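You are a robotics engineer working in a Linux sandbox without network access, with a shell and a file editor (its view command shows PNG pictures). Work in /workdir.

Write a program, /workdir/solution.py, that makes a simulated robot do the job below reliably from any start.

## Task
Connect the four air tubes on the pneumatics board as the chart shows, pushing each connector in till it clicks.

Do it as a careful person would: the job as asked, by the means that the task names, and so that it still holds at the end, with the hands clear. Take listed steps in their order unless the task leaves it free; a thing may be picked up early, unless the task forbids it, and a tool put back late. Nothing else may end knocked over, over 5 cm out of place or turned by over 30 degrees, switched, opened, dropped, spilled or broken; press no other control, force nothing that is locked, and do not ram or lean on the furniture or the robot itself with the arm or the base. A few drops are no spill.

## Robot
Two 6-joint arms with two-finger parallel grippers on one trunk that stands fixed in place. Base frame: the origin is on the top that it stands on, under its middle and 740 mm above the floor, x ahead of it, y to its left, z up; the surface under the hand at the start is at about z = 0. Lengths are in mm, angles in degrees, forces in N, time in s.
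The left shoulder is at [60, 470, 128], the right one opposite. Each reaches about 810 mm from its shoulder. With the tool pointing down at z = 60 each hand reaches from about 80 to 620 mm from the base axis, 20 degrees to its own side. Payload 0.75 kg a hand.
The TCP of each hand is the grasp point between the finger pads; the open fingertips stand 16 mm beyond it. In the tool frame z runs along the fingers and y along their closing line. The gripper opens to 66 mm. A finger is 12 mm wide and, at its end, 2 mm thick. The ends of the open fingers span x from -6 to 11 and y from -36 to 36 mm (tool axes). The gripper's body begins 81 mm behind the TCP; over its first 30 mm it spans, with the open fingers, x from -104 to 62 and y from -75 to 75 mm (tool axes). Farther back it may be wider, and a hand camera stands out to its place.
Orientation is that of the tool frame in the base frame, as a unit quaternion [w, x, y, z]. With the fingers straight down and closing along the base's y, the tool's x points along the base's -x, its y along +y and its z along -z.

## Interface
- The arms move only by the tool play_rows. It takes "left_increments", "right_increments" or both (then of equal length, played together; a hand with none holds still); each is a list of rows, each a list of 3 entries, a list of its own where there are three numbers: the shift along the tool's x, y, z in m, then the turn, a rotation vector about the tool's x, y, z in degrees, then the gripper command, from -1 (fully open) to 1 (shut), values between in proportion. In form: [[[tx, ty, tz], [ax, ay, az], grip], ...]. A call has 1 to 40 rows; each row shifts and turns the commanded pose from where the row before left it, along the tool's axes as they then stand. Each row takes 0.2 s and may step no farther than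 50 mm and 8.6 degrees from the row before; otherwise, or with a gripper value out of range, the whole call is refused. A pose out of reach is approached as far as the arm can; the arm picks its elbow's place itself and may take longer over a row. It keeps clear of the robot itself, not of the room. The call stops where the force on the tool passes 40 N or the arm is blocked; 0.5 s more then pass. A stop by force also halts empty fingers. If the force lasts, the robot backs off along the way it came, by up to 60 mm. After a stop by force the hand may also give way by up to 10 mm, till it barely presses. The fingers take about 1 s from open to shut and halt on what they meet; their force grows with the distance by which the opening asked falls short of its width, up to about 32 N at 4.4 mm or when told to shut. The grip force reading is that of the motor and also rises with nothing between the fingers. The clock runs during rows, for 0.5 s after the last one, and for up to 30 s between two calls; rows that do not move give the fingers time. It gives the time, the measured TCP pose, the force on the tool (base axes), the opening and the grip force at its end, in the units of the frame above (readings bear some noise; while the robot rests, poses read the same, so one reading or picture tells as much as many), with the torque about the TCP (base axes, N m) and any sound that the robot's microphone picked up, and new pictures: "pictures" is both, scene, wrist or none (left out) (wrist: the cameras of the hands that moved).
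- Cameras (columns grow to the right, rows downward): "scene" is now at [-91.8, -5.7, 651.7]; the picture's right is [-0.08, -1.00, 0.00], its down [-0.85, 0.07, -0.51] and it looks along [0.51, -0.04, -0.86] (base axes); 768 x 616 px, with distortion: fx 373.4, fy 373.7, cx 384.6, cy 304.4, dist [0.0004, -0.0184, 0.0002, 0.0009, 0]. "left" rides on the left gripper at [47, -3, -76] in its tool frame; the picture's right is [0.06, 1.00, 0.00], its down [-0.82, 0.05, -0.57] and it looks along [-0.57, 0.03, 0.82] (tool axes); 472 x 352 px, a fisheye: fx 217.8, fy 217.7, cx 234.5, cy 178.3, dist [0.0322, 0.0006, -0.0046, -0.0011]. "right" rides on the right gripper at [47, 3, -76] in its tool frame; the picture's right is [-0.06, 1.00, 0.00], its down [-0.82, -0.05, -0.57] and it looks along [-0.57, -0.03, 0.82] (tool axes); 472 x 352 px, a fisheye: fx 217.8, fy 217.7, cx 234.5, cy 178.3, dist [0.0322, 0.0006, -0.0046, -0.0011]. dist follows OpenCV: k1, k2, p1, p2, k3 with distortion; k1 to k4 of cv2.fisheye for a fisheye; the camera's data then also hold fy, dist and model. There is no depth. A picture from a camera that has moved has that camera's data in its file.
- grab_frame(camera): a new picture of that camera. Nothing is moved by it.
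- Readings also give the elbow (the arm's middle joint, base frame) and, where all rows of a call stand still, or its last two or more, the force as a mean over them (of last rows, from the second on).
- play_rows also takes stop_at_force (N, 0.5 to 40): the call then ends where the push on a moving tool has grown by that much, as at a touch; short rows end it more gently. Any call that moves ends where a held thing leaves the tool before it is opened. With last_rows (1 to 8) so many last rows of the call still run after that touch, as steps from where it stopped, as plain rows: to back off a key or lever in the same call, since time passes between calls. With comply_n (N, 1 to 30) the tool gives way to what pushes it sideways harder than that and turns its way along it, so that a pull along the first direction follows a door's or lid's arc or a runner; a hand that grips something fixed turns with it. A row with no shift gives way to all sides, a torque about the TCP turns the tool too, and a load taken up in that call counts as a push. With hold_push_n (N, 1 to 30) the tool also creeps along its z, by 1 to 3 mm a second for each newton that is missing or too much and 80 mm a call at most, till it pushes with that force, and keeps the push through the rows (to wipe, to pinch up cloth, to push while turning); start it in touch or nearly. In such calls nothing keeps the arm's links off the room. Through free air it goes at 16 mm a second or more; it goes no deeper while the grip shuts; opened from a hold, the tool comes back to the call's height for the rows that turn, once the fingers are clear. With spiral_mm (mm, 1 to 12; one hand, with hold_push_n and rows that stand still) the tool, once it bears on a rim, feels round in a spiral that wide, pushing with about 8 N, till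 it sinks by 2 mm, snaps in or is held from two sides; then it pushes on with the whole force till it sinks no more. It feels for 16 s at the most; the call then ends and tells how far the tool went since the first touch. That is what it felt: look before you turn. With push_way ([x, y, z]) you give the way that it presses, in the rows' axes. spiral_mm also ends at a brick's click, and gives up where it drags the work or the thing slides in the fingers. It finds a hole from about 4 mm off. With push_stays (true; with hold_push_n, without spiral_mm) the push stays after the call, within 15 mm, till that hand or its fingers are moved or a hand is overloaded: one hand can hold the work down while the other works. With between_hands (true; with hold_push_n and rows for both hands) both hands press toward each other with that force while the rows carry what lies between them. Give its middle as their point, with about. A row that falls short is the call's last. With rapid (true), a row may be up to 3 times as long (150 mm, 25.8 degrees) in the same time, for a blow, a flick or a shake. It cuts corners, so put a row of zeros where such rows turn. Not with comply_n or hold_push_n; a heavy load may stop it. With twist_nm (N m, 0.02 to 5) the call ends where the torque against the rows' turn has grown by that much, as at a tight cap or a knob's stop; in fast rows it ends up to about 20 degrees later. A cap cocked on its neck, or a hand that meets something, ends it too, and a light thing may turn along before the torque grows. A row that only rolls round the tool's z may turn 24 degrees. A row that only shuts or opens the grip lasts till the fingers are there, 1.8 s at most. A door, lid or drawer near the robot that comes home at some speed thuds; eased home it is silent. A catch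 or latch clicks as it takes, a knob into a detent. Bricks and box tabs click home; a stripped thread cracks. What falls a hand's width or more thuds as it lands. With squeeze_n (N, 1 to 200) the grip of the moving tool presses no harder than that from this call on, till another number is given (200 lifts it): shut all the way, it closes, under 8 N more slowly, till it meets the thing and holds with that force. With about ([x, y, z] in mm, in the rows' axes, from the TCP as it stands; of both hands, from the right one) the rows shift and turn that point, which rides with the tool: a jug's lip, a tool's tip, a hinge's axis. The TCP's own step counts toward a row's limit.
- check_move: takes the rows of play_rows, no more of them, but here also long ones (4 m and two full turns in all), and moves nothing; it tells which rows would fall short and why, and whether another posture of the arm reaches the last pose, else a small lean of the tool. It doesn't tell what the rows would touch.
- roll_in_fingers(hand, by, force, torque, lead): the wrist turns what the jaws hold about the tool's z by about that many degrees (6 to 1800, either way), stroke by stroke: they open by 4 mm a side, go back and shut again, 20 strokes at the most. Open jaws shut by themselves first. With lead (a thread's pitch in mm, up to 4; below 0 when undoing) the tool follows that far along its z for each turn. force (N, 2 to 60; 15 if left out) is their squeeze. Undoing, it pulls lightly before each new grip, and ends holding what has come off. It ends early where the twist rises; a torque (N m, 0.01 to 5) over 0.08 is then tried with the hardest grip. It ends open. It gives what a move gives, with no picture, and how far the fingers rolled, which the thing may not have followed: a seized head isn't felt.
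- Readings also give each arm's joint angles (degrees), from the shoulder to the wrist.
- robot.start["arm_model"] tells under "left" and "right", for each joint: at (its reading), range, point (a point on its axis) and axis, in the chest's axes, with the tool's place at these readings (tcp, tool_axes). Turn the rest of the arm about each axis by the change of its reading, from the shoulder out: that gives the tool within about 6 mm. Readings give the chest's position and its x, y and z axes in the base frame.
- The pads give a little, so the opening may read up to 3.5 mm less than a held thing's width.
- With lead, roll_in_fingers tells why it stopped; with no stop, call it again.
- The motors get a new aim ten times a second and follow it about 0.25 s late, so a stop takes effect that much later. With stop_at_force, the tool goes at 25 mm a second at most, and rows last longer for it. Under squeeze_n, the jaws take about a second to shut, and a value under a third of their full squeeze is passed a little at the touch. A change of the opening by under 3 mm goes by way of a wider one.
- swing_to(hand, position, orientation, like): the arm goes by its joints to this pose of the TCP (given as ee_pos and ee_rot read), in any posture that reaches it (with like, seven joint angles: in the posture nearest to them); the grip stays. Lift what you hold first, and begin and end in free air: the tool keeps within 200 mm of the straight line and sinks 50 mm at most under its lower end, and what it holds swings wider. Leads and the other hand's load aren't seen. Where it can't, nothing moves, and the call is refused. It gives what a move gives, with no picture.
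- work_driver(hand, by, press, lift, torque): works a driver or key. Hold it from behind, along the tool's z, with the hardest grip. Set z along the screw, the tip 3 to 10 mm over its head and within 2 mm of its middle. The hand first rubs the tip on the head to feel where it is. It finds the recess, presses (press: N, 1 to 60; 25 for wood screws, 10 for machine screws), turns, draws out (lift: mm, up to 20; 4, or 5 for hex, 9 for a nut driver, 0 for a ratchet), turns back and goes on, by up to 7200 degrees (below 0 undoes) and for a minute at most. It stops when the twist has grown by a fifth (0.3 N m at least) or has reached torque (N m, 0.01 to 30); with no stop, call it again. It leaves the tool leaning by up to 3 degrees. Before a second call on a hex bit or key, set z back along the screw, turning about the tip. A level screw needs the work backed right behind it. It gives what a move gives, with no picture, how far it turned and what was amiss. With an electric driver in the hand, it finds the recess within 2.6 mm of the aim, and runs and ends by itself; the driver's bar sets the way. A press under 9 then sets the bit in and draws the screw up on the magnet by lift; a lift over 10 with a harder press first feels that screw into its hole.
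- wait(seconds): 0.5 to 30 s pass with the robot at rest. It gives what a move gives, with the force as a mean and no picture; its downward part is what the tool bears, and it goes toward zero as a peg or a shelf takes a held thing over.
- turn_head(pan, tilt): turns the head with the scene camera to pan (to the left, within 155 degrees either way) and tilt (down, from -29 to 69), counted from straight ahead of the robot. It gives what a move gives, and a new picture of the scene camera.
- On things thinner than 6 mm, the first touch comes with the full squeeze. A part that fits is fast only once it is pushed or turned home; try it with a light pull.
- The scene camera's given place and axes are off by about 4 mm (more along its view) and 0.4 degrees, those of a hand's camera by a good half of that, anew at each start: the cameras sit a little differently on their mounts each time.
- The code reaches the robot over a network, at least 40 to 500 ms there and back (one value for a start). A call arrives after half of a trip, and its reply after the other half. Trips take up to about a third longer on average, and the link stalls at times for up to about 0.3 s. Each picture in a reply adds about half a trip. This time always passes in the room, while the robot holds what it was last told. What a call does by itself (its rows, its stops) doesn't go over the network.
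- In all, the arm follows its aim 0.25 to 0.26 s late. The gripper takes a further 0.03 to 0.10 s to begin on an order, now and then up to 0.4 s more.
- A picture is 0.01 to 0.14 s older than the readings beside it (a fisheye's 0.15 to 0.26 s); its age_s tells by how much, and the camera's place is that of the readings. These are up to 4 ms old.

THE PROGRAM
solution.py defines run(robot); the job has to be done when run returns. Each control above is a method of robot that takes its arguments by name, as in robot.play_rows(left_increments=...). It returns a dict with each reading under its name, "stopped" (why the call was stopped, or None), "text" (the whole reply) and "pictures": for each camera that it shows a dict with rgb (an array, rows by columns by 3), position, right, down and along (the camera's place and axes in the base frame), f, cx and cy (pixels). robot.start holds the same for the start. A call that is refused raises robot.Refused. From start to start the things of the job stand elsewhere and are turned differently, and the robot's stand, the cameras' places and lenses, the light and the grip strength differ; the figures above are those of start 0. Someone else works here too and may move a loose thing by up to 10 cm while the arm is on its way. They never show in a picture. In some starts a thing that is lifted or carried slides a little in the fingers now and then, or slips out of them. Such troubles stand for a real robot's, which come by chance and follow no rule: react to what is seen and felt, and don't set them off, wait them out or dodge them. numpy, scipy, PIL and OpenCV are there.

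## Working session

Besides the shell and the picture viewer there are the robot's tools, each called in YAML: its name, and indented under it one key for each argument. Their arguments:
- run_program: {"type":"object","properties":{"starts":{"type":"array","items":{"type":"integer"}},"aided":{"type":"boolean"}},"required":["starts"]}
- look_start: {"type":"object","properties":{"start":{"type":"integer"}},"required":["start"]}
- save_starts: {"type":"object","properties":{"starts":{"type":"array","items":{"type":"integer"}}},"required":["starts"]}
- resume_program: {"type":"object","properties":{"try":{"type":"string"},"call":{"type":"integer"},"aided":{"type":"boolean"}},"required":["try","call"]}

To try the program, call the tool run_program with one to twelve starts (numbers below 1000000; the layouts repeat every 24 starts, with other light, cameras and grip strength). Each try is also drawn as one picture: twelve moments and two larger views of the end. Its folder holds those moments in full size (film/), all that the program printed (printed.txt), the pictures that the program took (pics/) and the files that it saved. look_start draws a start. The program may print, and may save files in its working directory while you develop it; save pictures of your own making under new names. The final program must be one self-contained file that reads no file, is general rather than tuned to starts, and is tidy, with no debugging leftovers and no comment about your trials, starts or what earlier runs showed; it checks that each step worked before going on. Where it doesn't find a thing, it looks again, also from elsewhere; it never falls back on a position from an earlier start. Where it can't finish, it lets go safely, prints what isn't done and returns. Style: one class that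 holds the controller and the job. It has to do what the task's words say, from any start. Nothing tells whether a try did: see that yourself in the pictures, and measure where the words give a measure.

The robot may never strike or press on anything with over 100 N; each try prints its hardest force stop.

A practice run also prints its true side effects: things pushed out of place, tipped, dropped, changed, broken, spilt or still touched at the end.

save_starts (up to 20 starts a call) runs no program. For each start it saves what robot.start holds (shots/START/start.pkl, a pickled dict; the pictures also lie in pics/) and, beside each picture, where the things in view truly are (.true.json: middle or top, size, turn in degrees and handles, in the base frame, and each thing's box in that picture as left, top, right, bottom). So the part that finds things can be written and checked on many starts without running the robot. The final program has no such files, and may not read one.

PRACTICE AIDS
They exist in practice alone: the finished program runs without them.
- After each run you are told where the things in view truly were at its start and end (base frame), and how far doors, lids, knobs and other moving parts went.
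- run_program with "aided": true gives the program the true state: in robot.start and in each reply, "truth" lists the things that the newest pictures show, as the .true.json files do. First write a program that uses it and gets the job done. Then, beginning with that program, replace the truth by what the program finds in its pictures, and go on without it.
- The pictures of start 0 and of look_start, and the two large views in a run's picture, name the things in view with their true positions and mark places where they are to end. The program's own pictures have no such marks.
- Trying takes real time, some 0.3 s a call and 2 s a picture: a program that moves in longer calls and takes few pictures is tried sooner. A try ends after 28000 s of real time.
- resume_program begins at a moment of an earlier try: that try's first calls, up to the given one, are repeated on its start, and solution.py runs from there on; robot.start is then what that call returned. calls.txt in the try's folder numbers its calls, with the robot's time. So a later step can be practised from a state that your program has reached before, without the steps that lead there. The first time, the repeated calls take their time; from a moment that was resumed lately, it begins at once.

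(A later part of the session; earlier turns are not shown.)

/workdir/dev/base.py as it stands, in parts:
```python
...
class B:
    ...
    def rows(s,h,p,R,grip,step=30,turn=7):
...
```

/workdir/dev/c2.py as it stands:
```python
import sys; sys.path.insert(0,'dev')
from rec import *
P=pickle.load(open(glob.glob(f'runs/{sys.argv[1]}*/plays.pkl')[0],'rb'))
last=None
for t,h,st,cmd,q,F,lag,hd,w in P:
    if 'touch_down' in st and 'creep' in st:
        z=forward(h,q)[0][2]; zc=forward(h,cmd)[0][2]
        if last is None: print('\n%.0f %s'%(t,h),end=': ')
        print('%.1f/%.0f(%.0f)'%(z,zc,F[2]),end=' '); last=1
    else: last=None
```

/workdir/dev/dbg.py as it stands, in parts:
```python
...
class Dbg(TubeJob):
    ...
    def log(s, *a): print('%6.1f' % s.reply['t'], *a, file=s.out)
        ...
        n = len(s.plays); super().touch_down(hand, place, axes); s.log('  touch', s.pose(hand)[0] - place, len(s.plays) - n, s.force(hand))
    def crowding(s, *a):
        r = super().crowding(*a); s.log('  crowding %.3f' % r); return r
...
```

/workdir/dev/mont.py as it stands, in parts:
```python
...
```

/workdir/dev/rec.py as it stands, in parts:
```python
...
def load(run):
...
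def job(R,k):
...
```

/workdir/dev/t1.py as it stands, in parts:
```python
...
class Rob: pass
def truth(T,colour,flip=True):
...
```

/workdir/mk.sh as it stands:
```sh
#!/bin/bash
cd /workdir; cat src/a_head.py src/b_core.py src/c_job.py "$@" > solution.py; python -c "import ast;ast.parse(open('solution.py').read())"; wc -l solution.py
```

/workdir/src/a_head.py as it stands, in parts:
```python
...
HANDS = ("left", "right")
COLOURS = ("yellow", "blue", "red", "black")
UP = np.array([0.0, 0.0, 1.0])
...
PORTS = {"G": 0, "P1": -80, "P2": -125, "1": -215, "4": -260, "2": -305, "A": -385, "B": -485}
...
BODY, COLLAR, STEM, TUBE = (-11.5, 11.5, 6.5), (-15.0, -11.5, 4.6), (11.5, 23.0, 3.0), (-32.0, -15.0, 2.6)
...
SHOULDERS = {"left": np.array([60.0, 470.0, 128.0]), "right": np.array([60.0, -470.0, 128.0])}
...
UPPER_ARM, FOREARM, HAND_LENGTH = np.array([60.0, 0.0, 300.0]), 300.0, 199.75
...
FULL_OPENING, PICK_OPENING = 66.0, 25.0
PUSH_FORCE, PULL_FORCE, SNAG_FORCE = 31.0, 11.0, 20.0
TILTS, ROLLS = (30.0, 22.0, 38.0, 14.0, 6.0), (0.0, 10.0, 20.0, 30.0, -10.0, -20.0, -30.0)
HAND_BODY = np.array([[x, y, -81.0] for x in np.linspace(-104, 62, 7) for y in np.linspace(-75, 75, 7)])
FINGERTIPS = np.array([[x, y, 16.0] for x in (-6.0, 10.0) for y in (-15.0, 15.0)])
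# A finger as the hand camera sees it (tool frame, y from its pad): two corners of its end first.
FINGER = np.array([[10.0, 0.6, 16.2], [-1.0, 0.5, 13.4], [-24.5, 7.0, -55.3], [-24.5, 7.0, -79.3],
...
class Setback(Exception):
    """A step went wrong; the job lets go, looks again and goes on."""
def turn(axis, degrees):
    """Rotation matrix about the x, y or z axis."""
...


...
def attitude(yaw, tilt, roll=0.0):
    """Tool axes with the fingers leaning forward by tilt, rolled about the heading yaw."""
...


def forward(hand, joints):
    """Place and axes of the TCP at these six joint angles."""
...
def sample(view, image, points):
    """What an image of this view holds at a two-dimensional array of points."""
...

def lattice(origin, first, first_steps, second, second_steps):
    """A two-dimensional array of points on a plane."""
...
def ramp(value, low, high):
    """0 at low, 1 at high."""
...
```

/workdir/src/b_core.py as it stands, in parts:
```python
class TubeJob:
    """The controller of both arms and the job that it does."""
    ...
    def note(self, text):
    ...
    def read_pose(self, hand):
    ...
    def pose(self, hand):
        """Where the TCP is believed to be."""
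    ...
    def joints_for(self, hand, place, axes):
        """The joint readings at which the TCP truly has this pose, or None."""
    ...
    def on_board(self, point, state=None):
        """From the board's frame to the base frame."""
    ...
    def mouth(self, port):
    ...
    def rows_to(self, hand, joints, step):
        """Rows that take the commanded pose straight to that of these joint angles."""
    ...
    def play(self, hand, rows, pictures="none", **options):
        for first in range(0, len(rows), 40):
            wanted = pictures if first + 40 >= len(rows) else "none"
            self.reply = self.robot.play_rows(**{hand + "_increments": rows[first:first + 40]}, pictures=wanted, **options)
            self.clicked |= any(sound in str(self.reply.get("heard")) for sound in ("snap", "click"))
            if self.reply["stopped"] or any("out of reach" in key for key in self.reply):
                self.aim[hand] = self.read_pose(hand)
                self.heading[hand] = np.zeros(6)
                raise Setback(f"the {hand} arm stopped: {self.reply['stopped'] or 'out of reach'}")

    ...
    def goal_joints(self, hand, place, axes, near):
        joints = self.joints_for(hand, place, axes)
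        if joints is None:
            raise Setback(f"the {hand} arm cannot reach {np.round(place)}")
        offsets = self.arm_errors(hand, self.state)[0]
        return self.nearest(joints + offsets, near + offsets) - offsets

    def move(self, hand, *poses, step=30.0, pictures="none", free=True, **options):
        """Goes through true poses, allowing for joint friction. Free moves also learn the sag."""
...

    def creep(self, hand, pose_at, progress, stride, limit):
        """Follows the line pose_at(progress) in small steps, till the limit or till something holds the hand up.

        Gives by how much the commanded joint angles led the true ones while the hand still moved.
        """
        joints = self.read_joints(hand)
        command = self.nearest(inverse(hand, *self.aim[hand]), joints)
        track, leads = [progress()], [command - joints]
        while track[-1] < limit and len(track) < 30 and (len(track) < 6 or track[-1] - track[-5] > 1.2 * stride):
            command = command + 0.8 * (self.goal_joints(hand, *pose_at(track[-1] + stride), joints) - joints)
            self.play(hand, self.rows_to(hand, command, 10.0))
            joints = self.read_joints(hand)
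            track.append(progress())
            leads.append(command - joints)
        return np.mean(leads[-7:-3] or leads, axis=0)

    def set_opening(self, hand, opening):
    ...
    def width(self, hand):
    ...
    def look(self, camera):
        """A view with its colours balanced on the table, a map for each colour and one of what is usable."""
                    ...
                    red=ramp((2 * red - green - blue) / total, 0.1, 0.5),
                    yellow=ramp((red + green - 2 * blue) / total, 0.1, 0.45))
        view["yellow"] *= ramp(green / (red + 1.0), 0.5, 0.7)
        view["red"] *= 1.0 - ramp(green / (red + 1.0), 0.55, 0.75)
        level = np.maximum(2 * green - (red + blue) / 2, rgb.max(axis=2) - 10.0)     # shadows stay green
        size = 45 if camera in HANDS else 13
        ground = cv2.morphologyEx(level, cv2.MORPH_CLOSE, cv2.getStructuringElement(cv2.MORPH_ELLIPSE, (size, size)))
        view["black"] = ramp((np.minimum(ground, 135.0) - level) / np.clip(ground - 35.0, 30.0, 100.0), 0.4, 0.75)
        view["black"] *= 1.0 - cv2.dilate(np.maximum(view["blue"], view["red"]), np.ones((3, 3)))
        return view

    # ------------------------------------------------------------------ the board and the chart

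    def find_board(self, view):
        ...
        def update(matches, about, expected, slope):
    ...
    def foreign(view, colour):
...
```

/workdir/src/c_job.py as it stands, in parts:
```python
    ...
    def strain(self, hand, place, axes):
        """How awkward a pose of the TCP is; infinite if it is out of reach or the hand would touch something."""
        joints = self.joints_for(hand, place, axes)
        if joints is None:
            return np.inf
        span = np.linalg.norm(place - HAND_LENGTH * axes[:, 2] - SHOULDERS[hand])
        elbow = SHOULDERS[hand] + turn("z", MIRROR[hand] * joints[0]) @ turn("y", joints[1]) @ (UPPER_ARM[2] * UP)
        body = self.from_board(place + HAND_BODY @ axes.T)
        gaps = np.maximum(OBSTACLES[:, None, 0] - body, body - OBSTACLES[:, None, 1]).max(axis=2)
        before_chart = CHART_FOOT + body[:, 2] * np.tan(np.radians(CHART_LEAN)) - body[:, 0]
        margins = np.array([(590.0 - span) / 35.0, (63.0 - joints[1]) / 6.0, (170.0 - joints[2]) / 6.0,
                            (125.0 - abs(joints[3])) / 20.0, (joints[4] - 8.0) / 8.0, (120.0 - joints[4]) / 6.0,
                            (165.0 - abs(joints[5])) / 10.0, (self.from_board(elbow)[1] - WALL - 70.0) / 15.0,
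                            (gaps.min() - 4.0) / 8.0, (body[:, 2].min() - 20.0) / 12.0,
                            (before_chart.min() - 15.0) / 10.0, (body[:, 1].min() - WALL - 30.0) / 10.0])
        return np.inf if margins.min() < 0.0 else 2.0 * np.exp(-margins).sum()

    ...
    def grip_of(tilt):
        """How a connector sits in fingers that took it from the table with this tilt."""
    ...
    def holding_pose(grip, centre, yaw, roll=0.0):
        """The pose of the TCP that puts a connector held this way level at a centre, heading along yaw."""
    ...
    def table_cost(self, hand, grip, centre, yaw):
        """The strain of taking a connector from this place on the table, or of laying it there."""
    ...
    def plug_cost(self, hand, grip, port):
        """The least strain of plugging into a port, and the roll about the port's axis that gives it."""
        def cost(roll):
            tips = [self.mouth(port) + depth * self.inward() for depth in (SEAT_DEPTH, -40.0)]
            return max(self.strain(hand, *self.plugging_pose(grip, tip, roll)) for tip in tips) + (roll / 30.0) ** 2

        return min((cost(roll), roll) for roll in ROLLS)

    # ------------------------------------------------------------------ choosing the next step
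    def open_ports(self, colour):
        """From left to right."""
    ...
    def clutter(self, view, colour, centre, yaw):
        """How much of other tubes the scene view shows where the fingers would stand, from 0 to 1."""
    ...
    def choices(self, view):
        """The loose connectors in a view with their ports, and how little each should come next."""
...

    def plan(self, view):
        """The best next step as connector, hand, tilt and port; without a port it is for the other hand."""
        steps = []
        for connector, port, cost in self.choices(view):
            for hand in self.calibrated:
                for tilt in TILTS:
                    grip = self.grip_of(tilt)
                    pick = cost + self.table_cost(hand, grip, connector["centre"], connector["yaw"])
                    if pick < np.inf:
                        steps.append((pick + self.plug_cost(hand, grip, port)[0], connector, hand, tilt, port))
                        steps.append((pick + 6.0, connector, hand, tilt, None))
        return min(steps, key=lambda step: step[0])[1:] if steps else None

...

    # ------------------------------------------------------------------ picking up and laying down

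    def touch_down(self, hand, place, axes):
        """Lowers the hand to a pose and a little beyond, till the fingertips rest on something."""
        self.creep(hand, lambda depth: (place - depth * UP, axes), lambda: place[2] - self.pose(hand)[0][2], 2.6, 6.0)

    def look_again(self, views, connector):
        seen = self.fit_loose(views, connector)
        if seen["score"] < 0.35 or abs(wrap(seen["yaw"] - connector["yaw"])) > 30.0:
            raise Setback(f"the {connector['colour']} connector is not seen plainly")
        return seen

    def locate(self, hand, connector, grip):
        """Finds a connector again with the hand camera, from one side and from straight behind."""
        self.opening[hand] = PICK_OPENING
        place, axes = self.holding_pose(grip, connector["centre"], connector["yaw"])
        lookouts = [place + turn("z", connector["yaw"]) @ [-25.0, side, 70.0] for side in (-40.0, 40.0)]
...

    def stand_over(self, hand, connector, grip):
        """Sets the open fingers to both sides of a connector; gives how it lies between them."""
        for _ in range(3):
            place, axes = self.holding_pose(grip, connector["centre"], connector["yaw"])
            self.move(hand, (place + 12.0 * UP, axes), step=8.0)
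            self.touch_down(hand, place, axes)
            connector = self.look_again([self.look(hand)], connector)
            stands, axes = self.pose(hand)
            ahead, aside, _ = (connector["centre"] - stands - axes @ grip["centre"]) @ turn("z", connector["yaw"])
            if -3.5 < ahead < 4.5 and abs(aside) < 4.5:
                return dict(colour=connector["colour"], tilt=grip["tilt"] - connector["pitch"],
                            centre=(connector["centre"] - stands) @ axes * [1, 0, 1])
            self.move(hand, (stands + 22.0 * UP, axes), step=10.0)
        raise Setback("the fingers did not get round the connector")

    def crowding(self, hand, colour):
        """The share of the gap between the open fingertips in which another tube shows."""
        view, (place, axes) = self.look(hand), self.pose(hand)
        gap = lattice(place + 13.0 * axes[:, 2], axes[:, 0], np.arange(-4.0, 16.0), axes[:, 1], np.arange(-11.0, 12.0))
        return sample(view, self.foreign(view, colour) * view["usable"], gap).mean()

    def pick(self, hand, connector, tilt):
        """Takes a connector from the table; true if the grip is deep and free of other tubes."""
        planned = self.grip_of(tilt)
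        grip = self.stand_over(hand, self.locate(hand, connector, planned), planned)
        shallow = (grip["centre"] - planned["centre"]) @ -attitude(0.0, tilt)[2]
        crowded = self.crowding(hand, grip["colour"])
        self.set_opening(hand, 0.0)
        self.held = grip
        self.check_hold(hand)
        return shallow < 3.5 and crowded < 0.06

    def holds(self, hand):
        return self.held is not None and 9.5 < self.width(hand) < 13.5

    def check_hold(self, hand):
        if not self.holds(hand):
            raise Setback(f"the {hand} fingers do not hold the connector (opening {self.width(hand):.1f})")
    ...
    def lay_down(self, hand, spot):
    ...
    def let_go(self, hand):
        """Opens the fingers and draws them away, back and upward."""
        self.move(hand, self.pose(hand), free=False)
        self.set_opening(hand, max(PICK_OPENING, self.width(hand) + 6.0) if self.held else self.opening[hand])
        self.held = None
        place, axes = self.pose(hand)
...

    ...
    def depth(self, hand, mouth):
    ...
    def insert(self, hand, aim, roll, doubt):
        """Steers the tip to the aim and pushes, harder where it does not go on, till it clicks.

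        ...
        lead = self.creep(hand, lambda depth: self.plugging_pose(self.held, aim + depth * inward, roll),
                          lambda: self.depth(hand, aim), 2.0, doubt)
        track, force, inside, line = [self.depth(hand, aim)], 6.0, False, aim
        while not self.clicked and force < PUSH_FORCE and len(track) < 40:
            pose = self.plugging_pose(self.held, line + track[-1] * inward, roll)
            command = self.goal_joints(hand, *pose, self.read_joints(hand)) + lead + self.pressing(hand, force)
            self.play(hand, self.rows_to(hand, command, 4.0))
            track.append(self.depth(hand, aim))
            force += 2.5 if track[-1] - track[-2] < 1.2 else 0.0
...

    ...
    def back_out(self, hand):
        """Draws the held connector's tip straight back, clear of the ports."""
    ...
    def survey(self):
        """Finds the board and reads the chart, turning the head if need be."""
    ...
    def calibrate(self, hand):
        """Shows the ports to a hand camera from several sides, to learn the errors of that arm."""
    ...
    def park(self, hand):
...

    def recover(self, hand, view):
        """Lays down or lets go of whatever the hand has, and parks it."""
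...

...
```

View /workdir/v/m.png

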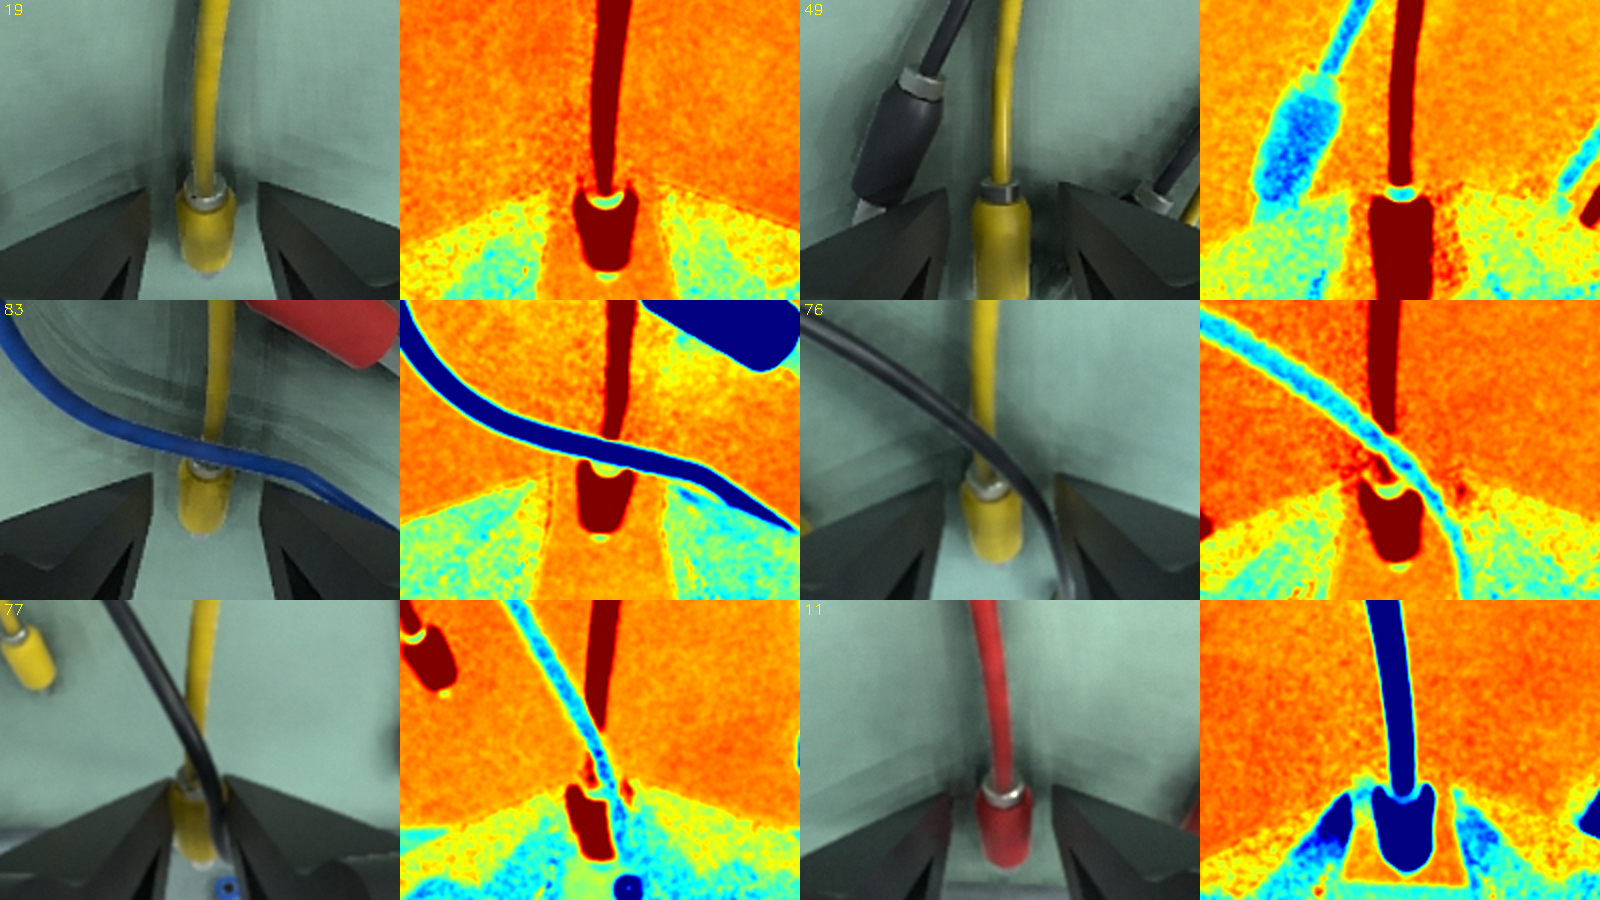

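```bash
cd /workdir && cat dev/t1.py dev/t4.py; for r in 013_start0 013_start5 014_start0; do python dev/c2.py $r 2>/dev/null| sed -E 's#[0-9.]+/[0-9]+##g' | head -7; done; python - <<'E'
import json,glob
d=json.load(open(glob.glob('/workdir/shots/22/pics/*scene.true.json')[0]))
T=d['things'] if isinstance(d,dict) else d
for t in T: print({k:v for k,v in t.items() if k in('name','centre','yaw','tilt','top')})
E
```

```text
import sys,pickle,json,glob,time,numpy as np
src=open('src/a_head.py').read()+open('src/b_core.py').read()+open('src/c_job.py').read(); exec(src)
np.set_printoptions(suppress=True,linewidth=200,precision=2)
class Rob: pass
def truth(T,colour,flip=True):
    out=[]; T=T['things'] if isinstance(T,dict) else T
    for t in T:
        if t['name']==colour+' connector':
            t=dict(t); t['yaw']=t['yaw']-180 if flip and abs(wrap(t['yaw']+90))>120 else t['yaw']; a=turn('z',t['yaw']+90)[:,0]; out.append((np.array(t['centre'])-4*a,t['yaw']+90))
    return out
if __name__=='__main__':
  E=[]
  for s in range(24):
    r=Rob(); r.start=pickle.load(open(f'shots/{s}/start.pkl','rb')); j=TubeJob(r); t0=time.time()
    v=j.look('scene'); ok=j.find_board(v); t1=time.time(); ch=j.read_chart(v); t2=time.time()
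    T=json.load(open(glob.glob(f'shots/{s}/pics/*scene.true.json')[0])); o=''
    for c in COLOURS:
        F=j.find_connectors(v,c); o+=' | '+c[:3]
        for f in F:
            d,tc,ty=min((np.linalg.norm((f['centre']-x)[:2]),tuple(x),y) for x,y in truth(T,c))
            o+=' %.2f'%f['score']+('(%d,%d)'%(d,wrap(f['yaw']-ty)) if d>19 or abs(wrap(f['yaw']-ty))>8 else '')
            if d<19: E.append([*(f['centre']-tc)[:2],wrap(f['yaw']-ty)])
    print(s,ok,''.join(c[:3:2] for c in j.wiring.values()),'%.1f %.1f %.1f'%(t1-t0,t2-t1,time.time()-t2),o)
  E=np.array(E); print(len(E),E.mean(0),E.std(0),abs(E).max(0))
import sys; sys.path.insert(0,'dev')
from t1 import *
for s in range(24):
    r=Rob(); r.start=pickle.load(open(f'shots/{s}/start.pkl','rb')); j=TubeJob(r); j.survey(); j.calibrated={'left','right'}
    v=j.look('scene'); o=[]; t0=time.time()
    for c,p,cost in j.choices(v):
        b=min((j.table_cost(h,j.grip_of(t),c['centre'],c['yaw'])+j.plug_cost(h,j.grip_of(t),p)[0],h[0],t,j.plug_cost(h,j.grip_of(t),p)[1]) for h in HANDS for t in TILTS)
        o.append((cost+b[0],'%s:%.1f(c%.1f)+%.1f%s%d/%d'%(p,cost,j.clutter(v,c['colour'],c['centre'],c['yaw']),*b)))
    print(s,' '.join(x[1] for x in sorted(o)[:4]),'%.1fs'%(time.time()-t0))

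36 right: (3) (4) (4) (3) (4) (4) (6) (7) (10) 
51 right: (2) (1) (2) (1) (3) (2) (3) (3) (5) (5) (7) (9) 
80 right: (3) (2) (2) (2) (2) (4) (6) (9) 
93 right: (4) (3) (2) (3) (2) (4) (4) (3) (3) (3) (5) (6) 
122 right: (3) (4) (2) (2) (4) (6) (7) (8) 
136 right: (2) (3) (2) (3) (3) (3) (2) (3) (5) (6) (5) 
{'name': 'yellow air tube', 'centre': [168.0, -221.0, 3.0]}
{'name': 'yellow connector', 'centre': [237.0, -138.0, 7.0], 'yaw': -52.0, 'tilt': 90}
{'name': 'yellow connector', 'centre': [267.0, -183.0, 7.0], 'yaw': -55.0, 'tilt': 90}
{'name': 'blue air tube', 'centre': [220.0, 144.0, 3.0]}
{'name': 'blue connector', 'centre': [327.0, 142.0, 7.0], 'yaw': -106.0, 'tilt': 90}
{'name': 'blue connector', 'centre': [312.0, 90.0, 7.0], 'yaw': -106.0, 'tilt': 90}
{'name': 'black air tube', 'centre': [118.0, -290.0, 4.0]}
{'name': 'black connector', 'centre': [222.0, -260.0, 7.0], 'yaw': -83.0, 'tilt': 88}
{'name': 'black connector', 'centre': [221.0, -313.0, 7.0], 'yaw': -90.0, 'tilt': 90}
{'name': 'red air tube', 'centre': [216.0, -33.0, 3.0]}
{'name': 'red connector', 'centre': [323.0, -28.0, 7.0], 'yaw': -102.0, 'tilt': 90}
{'name': 'red connector', 'centre': [311.0, -81.0, 7.0], 'yaw': -102.0, 'tilt': 90}
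{'name': 'valve terminal leaflet', 'centre': [537.0, 570.0, 133.0], 'yaw': -90.0, 'tilt': 0}
{'name': 'exhaust silencer', 'centre': [370.0, 334.0, 32.0], 'yaw': -90.0, 'tilt': 0}
{'name': 'solenoid coil', 'centre': [291.0, 352.0, 14.0], 'yaw': -90.0, 'tilt': 0}
{'name': 'exhaust silencer', 'centre': [370.0, 282.0, 32.0], 'yaw': -90.0, 'tilt': 0}
```

```bash
cd /workdir && cat > dev/t5.py <<'E'
import sys; sys.path.insert(0,'dev')
from t1 import *
TT=TILTS+(-5.,-15.,-25.)
for s in range(24):
    r=Rob(); r.start=pickle.load(open(f'shots/{s}/start.pkl','rb')); j=TubeJob(r); j.survey(); j.calibrated={'left','right'}
    T=json.load(open(glob.glob(f'shots/{s}/pics/*scene.true.json')[0])); o=''
    for c in COLOURS:
        for x,yaw in truth(T,c):
            d=[min((j.table_cost(h,j.grip_of(t),x,yaw)+j.plug_cost(h,j.grip_of(t),p)[0],h[0],t) for h in HANDS for t in TILTS) for p in j.open_ports(c)]
            b=min((j.table_cost(h,j.grip_of(t),x,yaw),h[0],t) for h in HANDS for t in TT)
            if min(d)[0]>3.0 or b[0]>1.5: o+=' | %s (%d,%d)%d direct %s pick %.1f%s%d'%(c,x[0],x[1],yaw,' '.join('%.1f%s%d'%e for e in d),*b)
    print(s,np.round(j.state[:2]),o)
E
python dev/t5.py
```

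```text
0 [419. 107.]  | black (367,-169)29 direct 1.8r30 1.9r30 pick 1.7r30 | black (393,-217)29 direct 2.2r30 2.3r30 pick 2.0r30
1 [417. 106.]  | blue (341,122)-29 direct 2.2l30 3.8l30 pick 1.5l30
2 [381. 101.] 
3 [469.  55.] 
4 [379. 108.] 
5 [423. 102.] 
6 [429.  99.] 
7 [417. 109.]  | black (233,-268)1 direct 3.6r6 2.3r6 pick 1.6r-5
8 [430.  99.] 
9 [429. 100.] 
10 [423.  46.] 
11 [425. 102.] 
12 [426. 106.]  | black (267,-344)-11 direct 3.7r6 2.3r6 pick 1.6r-5
13 [429.  98.] 
14 [421. 103.] 
15 [419. 108.] 
16 [415. 103.] 
17 [424. 100.] 
18 [426. 109.] 
19 [463.  54.]  | blue (416,95)-17 direct infl6 infl6 pick 1.6l22
20 [459.  60.] 
21 [371.  65.] 
22 [370. 103.]  | blue (323,143)-16 direct 2.6l22 3.7l22 pick 1.6l22 | black (218,-260)7 direct 3.8r6 2.6r6 pick 1.7r-5 | black (217,-313)0 direct infl6 infl6 pick 2.0r-15
23 [434. 109.]  | red (382,41)-22 direct infl6 infl6 pick 0.6l30
```

```bash
cd /workdir && cat > dev/c4.py <<'E'
import sys; sys.path.insert(0,'dev')
from rec import *
for run in sys.argv[1:]:
  P=pickle.load(open(glob.glob(f'runs/{run}*/plays.pkl')[0],'rb'))
  for i,(t,h,st,cmd,q,F,lag,hd,w) in enumerate(P[:-1]):
    if st[0]=='insert' and P[i+1][2][0]!='insert':
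        t,h,st,cmd,q,F,lag,hd,w=P[i-1]; c2=P[i][3]
        p=forward(h,q)[0]; print(run,'%.0f'%t,h[0],np.round(p),'lead',np.round(c2-q,1),'tcp lead %.0f'%np.linalg.norm(forward(h,c2)[0]-p),np.round(F))
E
python dev/c4.py 013_start5 013_start0 014_start0 014_start12; grep -n -i "block" runs/014_start12/calls.txt | head
```

```text
Traceback (most recent call last):
  File "/workdir/dev/c4.py", line 4, in <module>
    P=pickle.load(open(glob.glob(f'runs/{run}*/plays.pkl')[0],'rb'))
                       ~~~~~~~~~~~~~~~~~~~~~~~~~~~~~~~~~~~^^^
IndexError: list index out of range
```

```bash
cd /workdir && python dev/c4.py 014_start0 014_start12; grep -h "NOTE\|insert roll" runs/013_start5/out.txt | cut -c1-60,200-400 | head -30
```

```text
014_start0 244 r [ 390. -105.   53.] lead [-3.6 -0.  -0.7 -1.4 -1.4 -0.2] tcp lead 33 [-13.  -3.   3.]
014_start0 304 r [383. -15.  57.] lead [-4.1 -0.2 -0.7 -1.1 -0.6 -0. ] tcp lead 43 [-12.  -4.   1.]
014_start0 334 r [393. -16.  55.] lead [-5.9 -0.2 -0.8 -1.7 -0.9  0.1] tcp lead 62 [-20. -11.  -2.]
014_start0 564 r [392. 105.  54.] lead [-6.3 -0.2 -1.  -1.4 -0.5  0.2] tcp lead 77 [-17.  -9.  -1.]
014_start0 638 r [394.  27.  55.] lead [-6.5  0.  -1.4 -1.8 -0.6 -0.1] tcp lead 73 [-21. -13.   1.]
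014_start0 700 r [ 394. -151.   56.] lead [-4.5  0.2 -1.7 -1.6 -0.7 -0.2] tcp lead 40 [-20.  -5.  -1.]
014_start0 752 r [ 378. -275.   54.] lead [-2.1  0.2 -1.1 -1.8 -0.6  0.9] tcp lead 17 [-11.   1.   0.]
014_start0 779 r [ 390. -276.   57.] lead [-3.1  0.7 -2.2 -1.8 -0.7  0.5] tcp lead 26 [-23.  -4.  -0.]
014_start12 306 r [ 395. -112.   53.] lead [-3.5  0.6 -1.4 -1.8 -0.3  0.1] tcp lead 34 [-15.  -8.   4.]
014_start12 366 r [396. -23.  53.] lead [-5.8  0.5 -1.6 -2.4  0.1  0. ] tcp lead 62 [-14.  -2.   0.]
014_start12 545 r [391. 100.  48.] lead [ 0.   0.  -0.1  0.   0.   0.1] tcp lead 0 [-22. -12.  -2.]
014_start12 618 l [384.  94.  53.] lead [-3.1 -1.4  0.  -0.7 -0.3 -0.2] tcp lead 30 [-12.   2.  -1.]
014_start12 642 l [394.  97.  57.] lead [-4.4 -1.1 -0.6 -1.  -0.7 -0.1] tcp lead 42 [-22.  10.  -1.]
 166.5 NOTE the port is not seen
 254.6 NOTE black connector clicked into port 4
 416.5 NOTE the connector did not go into port A
 467.0 NOTE the port is not seen
 550.2 NOTE black connector clicked into port A
 599.4 NOTE red connector clicked into port B
 652.3 NOTE red connector clicked into port 2
 711.5 NOTE blue connector clicked into port 1
 768.3 NOTE blue connector clicked into port P2
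 783.5 NOTE the right hand lost sight of the yellow connecto
 869.2 NOTE yellow connector clicked into port P1
 947.5 NOTE yellow connector clicked into port G
```

```bash
cd /workdir && python - <<'E'
import re
def sub(path, old, new):
    s=open(path).read(); assert s.count(old)==1,(path,old[:60],s.count(old)); open(path,'w').write(s.replace(old,new))
A,B,C='src/a_head.py','src/b_core.py','src/c_job.py'
sub(A,'''PUSH_FORCE, PULL_FORCE, SNAG_FORCE = 31.0, 11.0, 20.0
TILTS, ROLLS = (30.0, 22.0, 38.0, 14.0, 6.0), (0.0, 10.0, 20.0, 30.0, -10.0, -20.0, -30.0)
''','''PUSH_FORCE, PULL_FORCE, SNAG_FORCE = 31.0, 11.0, 20.0
REACH, LONGEST_LEAD = 600.0, 80.0    # from shoulder to wrist; from the TCP to its commanded place
TILTS = (30.0, 22.0, 38.0, 14.0, 6.0, -5.0, -15.0, -25.0)
ROLLS = (0.0, 10.0, 20.0, 30.0, -10.0, -20.0, -30.0)
''')
sub(B,'''            self.reply = self.robot.play_rows(**{hand + "_increments": rows[first:first + 40]}, pictures=wanted, **options)
''','''            options.update({hand + "_increments": rows[first:first + 40], "pictures": wanted})
            self.reply = self.robot.play_rows(**options)
''')
sub(B,'''        joints = self.joints_for(hand, place, axes)
        if joints is None:
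            raise Setback(f"the {hand} arm cannot reach {np.round(place)}")
''','''        """The joint readings for a true pose, which is drawn in toward the shoulder if it is too far."""
        wrist = place - HAND_LENGTH * axes[:, 2] - SHOULDERS[hand]
        joints = self.joints_for(hand, place - wrist * max(0.0, 1.0 - (REACH - 8.0) / np.linalg.norm(wrist)), axes)
        if joints is None:
            raise Setback(f"the {hand} arm cannot reach {np.round(place)}")
''')
sub(B,'''    def creep(self, hand, pose_at, progress, stride, limit):
        """Follows the line pose_at(progress) in small steps, till the limit or till something holds the hand up.
''','''    def creep(self, hand, pose_at, progress, stride, arrived):
        """Follows the line pose_at(progress) in small steps till arrived(the progress after each step).
''')
sub(B,'''        while track[-1] < limit and len(track) < 30 and (len(track) < 6 or track[-1] - track[-5] > 1.2 * stride):
''','''        while len(track) < 30 and not arrived(track):
''')
sub(B,'''        view["black"] *= 1.0 - cv2.dilate(np.maximum(view["blue"], view["red"]), np.ones((3, 3)))
''','''        view["black"] *= 1.0 - cv2.dilate(np.maximum(view["blue"], view["red"]), np.ones((3, 3)))
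        if camera in HANDS:
            red, green, blue = cv2.split(cv2.GaussianBlur(rgb, (0, 0), 0.8))
            view["black"] *= ramp((green - (red + blue) / 2) / (green + 10.0), 0.125, 0.085)
''')
sub(C,'(590.0 - span) / 35.0','(REACH - 10.0 - span) / 35.0')
sub(C,'''        return min((cost(roll), roll) for roll in ROLLS)
''','''        least, roll = min((cost(roll), roll) for roll in ROLLS)
        lever = abs(self.mouth(port) - SHOULDERS[hand])[1]      # the waist gives way under a push on a long lever
        return least + 6.0 * ramp(lever, 440.0, 590.0), roll
''')
s=open(C).read()
i,k=s.index('    def plan(self, view):'),s.index('    # ------------------------------------------------------------------ picking up')
s=s[:i]+'''    def plug_costs(self, port):
        """For each hand and tilt, the strain of plugging into a port."""
        return {(hand, tilt): self.plug_cost(hand, self.grip_of(tilt), port)[0]
                for hand in self.calibrated for tilt in TILTS}

    def plan(self, view):
        """The best next step: connector, port, hand, tilt and whether the connector has to be set aside first."""
        steps, plugs = [], {port: self.plug_costs(port) for port in PORTS if port not in self.plugged}
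        for connector, port, cost in self.choices(view):
            for (hand, tilt), plug in plugs[port].items():
                pick = cost + self.table_cost(hand, self.grip_of(tilt), connector["centre"], connector["yaw"])
                steps.append((pick + plug, connector, port, hand, tilt, False))
                steps.append((pick + 4.5 + min(plugs[port].values()), connector, port, hand, tilt, True))
        best = min(steps, key=lambda step: step[0], default=[np.inf])
        return best[1:] if best[0] < np.inf else None

    def free_spot(self, hand, view, port):
        """A clear place where a hand can lay the held connector down, and from which it can be plugged."""
        colour, yaw, here = self.held["colour"], self.state[2], self.pose(hand)[0]
        anchors = [self.mouth(other) for other in self.plugged if self.wiring[other] == colour]
        plugs = [(other, self.grip_of(tilt), cost) for (other, tilt), cost in self.plug_costs(port).items()
                 if cost < np.inf and tilt in TILTS[:2]]

        def at_least(spot):
            taut = any(np.linalg.norm(spot - anchor) > 240.0 for anchor in anchors)
            return 10.0 * taut + 5.0 * self.clutter(view, colour, spot, yaw) + np.linalg.norm(spot - here) / 70.0

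        best = (np.inf, here)
        spots = [self.on_board([x, y, BODY[2]]) for x in range(-180, -59, 20) for y in range(-500, 31, 15)]
        for cost, spot in sorted(((at_least(spot), spot) for spot in spots), key=lambda pair: pair[0]):
            if cost < best[0]:
                cost += self.table_cost(hand, self.held, spot, yaw)
            if cost < best[0]:
                cost += min([plug + self.table_cost(other, grip, spot, yaw) for other, grip, plug in plugs] + [20.0])
                best = min(best, (cost, spot), key=lambda pair: pair[0])
        return best[1] * [1, 1, 0] + BODY[2] * UP

'''+s[k:]
i,k=s.index('    def touch_down('),s.index('    def look_again(')
s=s[:i]+'''    def touch_down(self, hand, place, axes):
        """Lowers the hand to a pose and a little beyond, till it rests lightly on something."""
        forces = []

        def resting(track):
            forces.append(self.reply[hand + "_wrist_force"][2])
            steps = np.diff(track, prepend=track[0] - 0.8)
            excess = forces[-1] - np.median([force for force, step in zip(forces, steps) if step > 1.0] or [4.0])
            return track[-1] > 6.0 or excess > 9.0 or (excess > 2.8 and steps[-1] < 0.6)

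        self.creep(hand, lambda depth: (place - depth * UP, axes), lambda: place[2] - self.pose(hand)[0][2],
                   2.6, resting)

'''+s[k:]
i,k=s.index('    def stand_over('),s.index('    def holds(')
s=s[:i]+'''    def stand_over(self, hand, connector, grip):
        """Sets the open fingers down to both sides of a connector; gives how it lies between them."""
        for _ in range(3):
            place, axes = self.holding_pose(grip, connector["centre"], connector["yaw"])
            self.move(hand, (place + 12.0 * UP, axes), step=8.0)
            self.touch_down(hand, place - (connector["centre"][2] - BODY[2]) * UP, axes)
            stands, axes = self.pose(hand)
            view, floor = self.look(hand), (stands + FINGERTIPS @ axes.T)[:, 2].min()
            ray, height = view["origin"] - connector["centre"], connector["centre"][2] - floor
            if abs(floor) < 3.0 and abs(height - BODY[2]) < 3.0:    # both are on the table
                connector = dict(connector, centre=connector["centre"] + ray * (BODY[2] - height) / ray[2])
            connector = self.look_again([view], connector)
            ahead, aside, _ = (connector["centre"] - stands - axes @ grip["centre"]) @ turn("z", connector["yaw"])
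            if -3.5 < ahead < 4.5 and abs(aside) < 4.5:
                return dict(colour=connector["colour"], tilt=grip["tilt"] - connector["pitch"],
                            centre=(connector["centre"] - stands) @ axes * [1, 0, 1])
            self.move(hand, (stands + 22.0 * UP, axes), step=10.0)
        raise Setback("the fingers did not get round the connector")

    def crowding(self, hand, colour):
        """The share of the gap between the open fingertips in which another tube shows."""
        view, (place, axes) = self.look(hand), self.pose(hand)
        gap = lattice(place + 13.0 * axes[:, 2], axes[:, 0], np.arange(-4.0, 13.0), axes[:, 1], np.arange(-11.0, 12.0))
        others = cv2.morphologyEx(self.foreign(view, colour) * view["usable"], cv2.MORPH_OPEN, np.ones((5, 5)))
        return sample(view, others, gap).mean()

    def pick(self, hand, connector, tilt):
        """Takes a connector from the table; true if it lay flat, and the grip is deep and free of other tubes."""
        planned = self.grip_of(tilt)
        grip = self.stand_over(hand, self.locate(hand, connector, planned), planned)
        crowded = self.crowding(hand, grip["colour"])
        self.set_opening(hand, 0.0)
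        self.held = grip
        self.check_hold(hand)
        return abs((grip["centre"] - planned["centre"]) @ attitude(0.0, tilt)[2]) < 3.5 and crowded < 0.05

'''+s[k:]
s=s.replace('''        self.set_opening(hand, max(PICK_OPENING, self.width(hand) + 6.0) if self.held else self.opening[hand])
''','''        self.set_opening(hand, max(PICK_OPENING, self.opening[hand] or self.width(hand) + 6.0))
''')
s=s.replace('''                          lambda: self.depth(hand, aim), 2.0, doubt)
''','''                          lambda: self.depth(hand, aim), 2.0,
                          lambda track: track[-1] > doubt or (len(track) > 5 and track[-1] - track[-5] < 2.4))
''')
s=s.replace('''            self.play(hand, self.rows_to(hand, command, 4.0))
            track.append''','''            if np.linalg.norm(forward(hand, command)[0] - self.read_pose(hand)[0]) > LONGEST_LEAD:
                break
            self.play(hand, self.rows_to(hand, command, 4.0))
            track.append''')
i=s.index('    def recover(')
s=s[:i]+'''    def recover(self, hand, view, port):
        """Lays down or lets go of whatever the hand has, and parks it."""
        for attempt in range(4):
            try:
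                if self.holds(hand) and attempt == 0:
                    self.back_out(hand)
                    self.lay_down(hand, self.free_spot(hand, view, port))
                else:
                    self.let_go(hand)
                self.park(hand)
                return
            except Setback as setback:
                self.note(str(setback))

    def seated(self, view, port):
        """How plainly the scene view shows the right connector at a port, from 0 to 1."""
        board = turn("z", self.state[2])
        points = lattice(self.mouth(port), board[:, 0], np.arange(-26.0, -3.0, 2.0), board[:, 1], np.arange(-8.0, 8.1))
        return sample(view, view[self.wiring[port]], points).max(axis=1).mean()

    def step(self, view):
        """Takes one connector a step further."""
        plan = self.plan(view)
        if plan is None:
            self.note("no loose connector is seen within reach")
            self.reply = self.robot.wait(seconds=1.0)
            return
        connector, port, hand, tilt, aside = plan
        colour = connector["colour"]
        try:
            clean = self.pick(hand, connector, tilt)
            if aside or (not clean and self.shifted.count(colour) < 4):
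                self.shifted.append(colour)
                self.lay_down(hand, self.free_spot(hand, view, port))
                self.note(f"{colour} connector laid down where it is better to take")
            else:
                self.plug(hand, port)
                self.note(f"{colour} connector clicked into port {port}")
            self.park(hand)
        except Setback as setback:
            self.note(str(setback))
            self.troubles.append(connector)
            self.recover(hand, view, port)

    def run(self):
        if not self.survey():
            print("Not done: the board or its chart was not found, so no tube is connected.")
            return
        for hand in HANDS:
            self.calibrate(hand)
        for _ in range(22):
            view = self.look("scene")
            self.plugged = {port for port in self.plugged if self.seated(view, port) > 0.2}
            if len(self.plugged) == len(PORTS):
                break
            self.step(view)
        missing = [f"{colour} at {port}" for port, colour in self.wiring.items() if port not in self.plugged]
        print("Not done: " + ", ".join(missing) if missing else "All four tubes are connected.")


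def run(robot):
    TubeJob(robot).run()
'''
open(C,'w').write(s)
sub('dev/dbg.py',"    def crowding(s, *a):","""    def seated(s, view, port):
        r = super().seated(view, port)
        if r < 0.6: s.log('  seated', port, '%.2f' % r)
        return r
    def free_spot(s, *a):
        r = super().free_spot(*a); s.log('  spot', r); return r
    def crowding(s, *a):""")
E
cat > dev/c5.py <<'E'
import sys; sys.path.insert(0,'dev')
from rec import *
for run in sys.argv[1:]:
    R=load(run); o=[]; a=[];b=[]
    for k,r in enumerate(R):
        try: j=job(R,k)
        except Exception: continue
        if r['tag']=='stand_over':
            h=r['camera']; pl=j.pose(h)[0]
            T=r['reply']['truth']; T=T['things'] if isinstance(T,dict) else T
            t=min([t for t in T if 'connector' in t['name']],key=lambda t:np.linalg.norm(np.array(t['centre'])-pl))
            o.append('%d%s:%.2f'%(k,t['name'][:3],j.crowding(h,t['name'].split()[0])))
        if r['camera']=='scene' and j.wiring:
            v=j.look('scene')
            for p in PORTS: (a if p in j.plugged else b).append((round(float(j.seated(v,p)),2),p))
    print(run,' '.join(o)); print('  plugged',sorted(set(a))[:5],'open',sorted(set(b))[-5:])
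E
python dev/c5.py 014_start0 014_start12 013_start0
```

```text
014_start0 11blu:0.00 15blu:0.00 19blu:0.00 23blu:0.00 27blu:0.00 33blu:0.01 42yel:0.00 46yel:0.00 50yel:0.00 54yel:0.00 58yel:0.00 64yel:0.00 70bla:0.00 76bla:0.00 85red:0.03 89red:0.01
  plugged [(0.61, 'P2'), (0.62, 'P2'), (0.64, 'P2'), (0.67, 'P2'), (0.69, 'P1')] open [(0.16, 'A'), (0.17, '4'), (0.18, '4'), (0.18, 'A'), (0.19, 'A')]
014_start12 11blu:0.01 15yel:0.00 19yel:0.00 25blu:0.02 29blu:0.01 33blu:0.03 37blu:0.02 43blu:0.02 49yel:0.03 53yel:0.04 57yel:0.00 61yel:0.00 67yel:0.00 76yel:0.20 77yel:0.00 78yel:0.13 82yel:0.16 83yel:0.02
  plugged [(0.63, 'P2'), (0.64, '1'), (0.66, '1'), (0.67, 'G'), (0.68, '1')] open [(0.18, '4'), (0.19, '4'), (0.2, '4'), (0.21, '4'), (0.22, '4')]
013_start0 9blu:0.23 10blu:0.00 11blu:0.00 12blu:0.00 13blu:0.00 14blu:0.00 15blu:0.00 17red:0.12 18red:0.00 19red:0.01 20red:0.00 21red:0.05 22red:0.00 23red:0.01 25bla:0.01 26bla:0.00 27bla:0.00 33bla:0.01 34bla:0.00 35bla:0.00 36bla:0.00 37bla:0.00 43bla:0.00 44bla:0.00 45bla:0.00 50bla:0.02 51bla:0.00 52bla:0.00 58bla:0.00 59bla:0.00 60bla:0.00 66blu:0.18 67blu:0.00 68blu:0.00 69blu:0.00 70blu:0.02 71blu:0.00 72blu:0.00 74yel:0.07 75yel:0.04 76yel:0.20 79bla:0.07 81bla:0.11 83yel:0.13 84yel:0.00 85yel:0.00 86bla:0.20 87yel:0.00 88yel:0.00 89yel:0.00 100bla:0.00 102yel:0.10 103yel:0.04 104yel:0.02 105yel:0.05 106yel:0.00 107yel:0.02 108yel:0.01 110bla:0.00 112yel:0.06 113yel:0.04 114yel:0.00 115yel:0.04 116yel:0.00
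  plugged [(0.84, 'G'), (0.85, 'G'), (0.89, 'G'), (0.91, 'A'), (0.94, 'A')] open [(0.2, '1'), (0.2, 'P2'), (0.28, 'A'), (0.31, 'A'), (0.32, 'A')]
```

```bash
cd /workdir && sed -i 's/self.seated(view, port) > 0.2}/self.seated(view, port) > 0.4}/' src/c_job.py && ./mk.sh dev/dbg.py
```

```text
1212 solution.py
```

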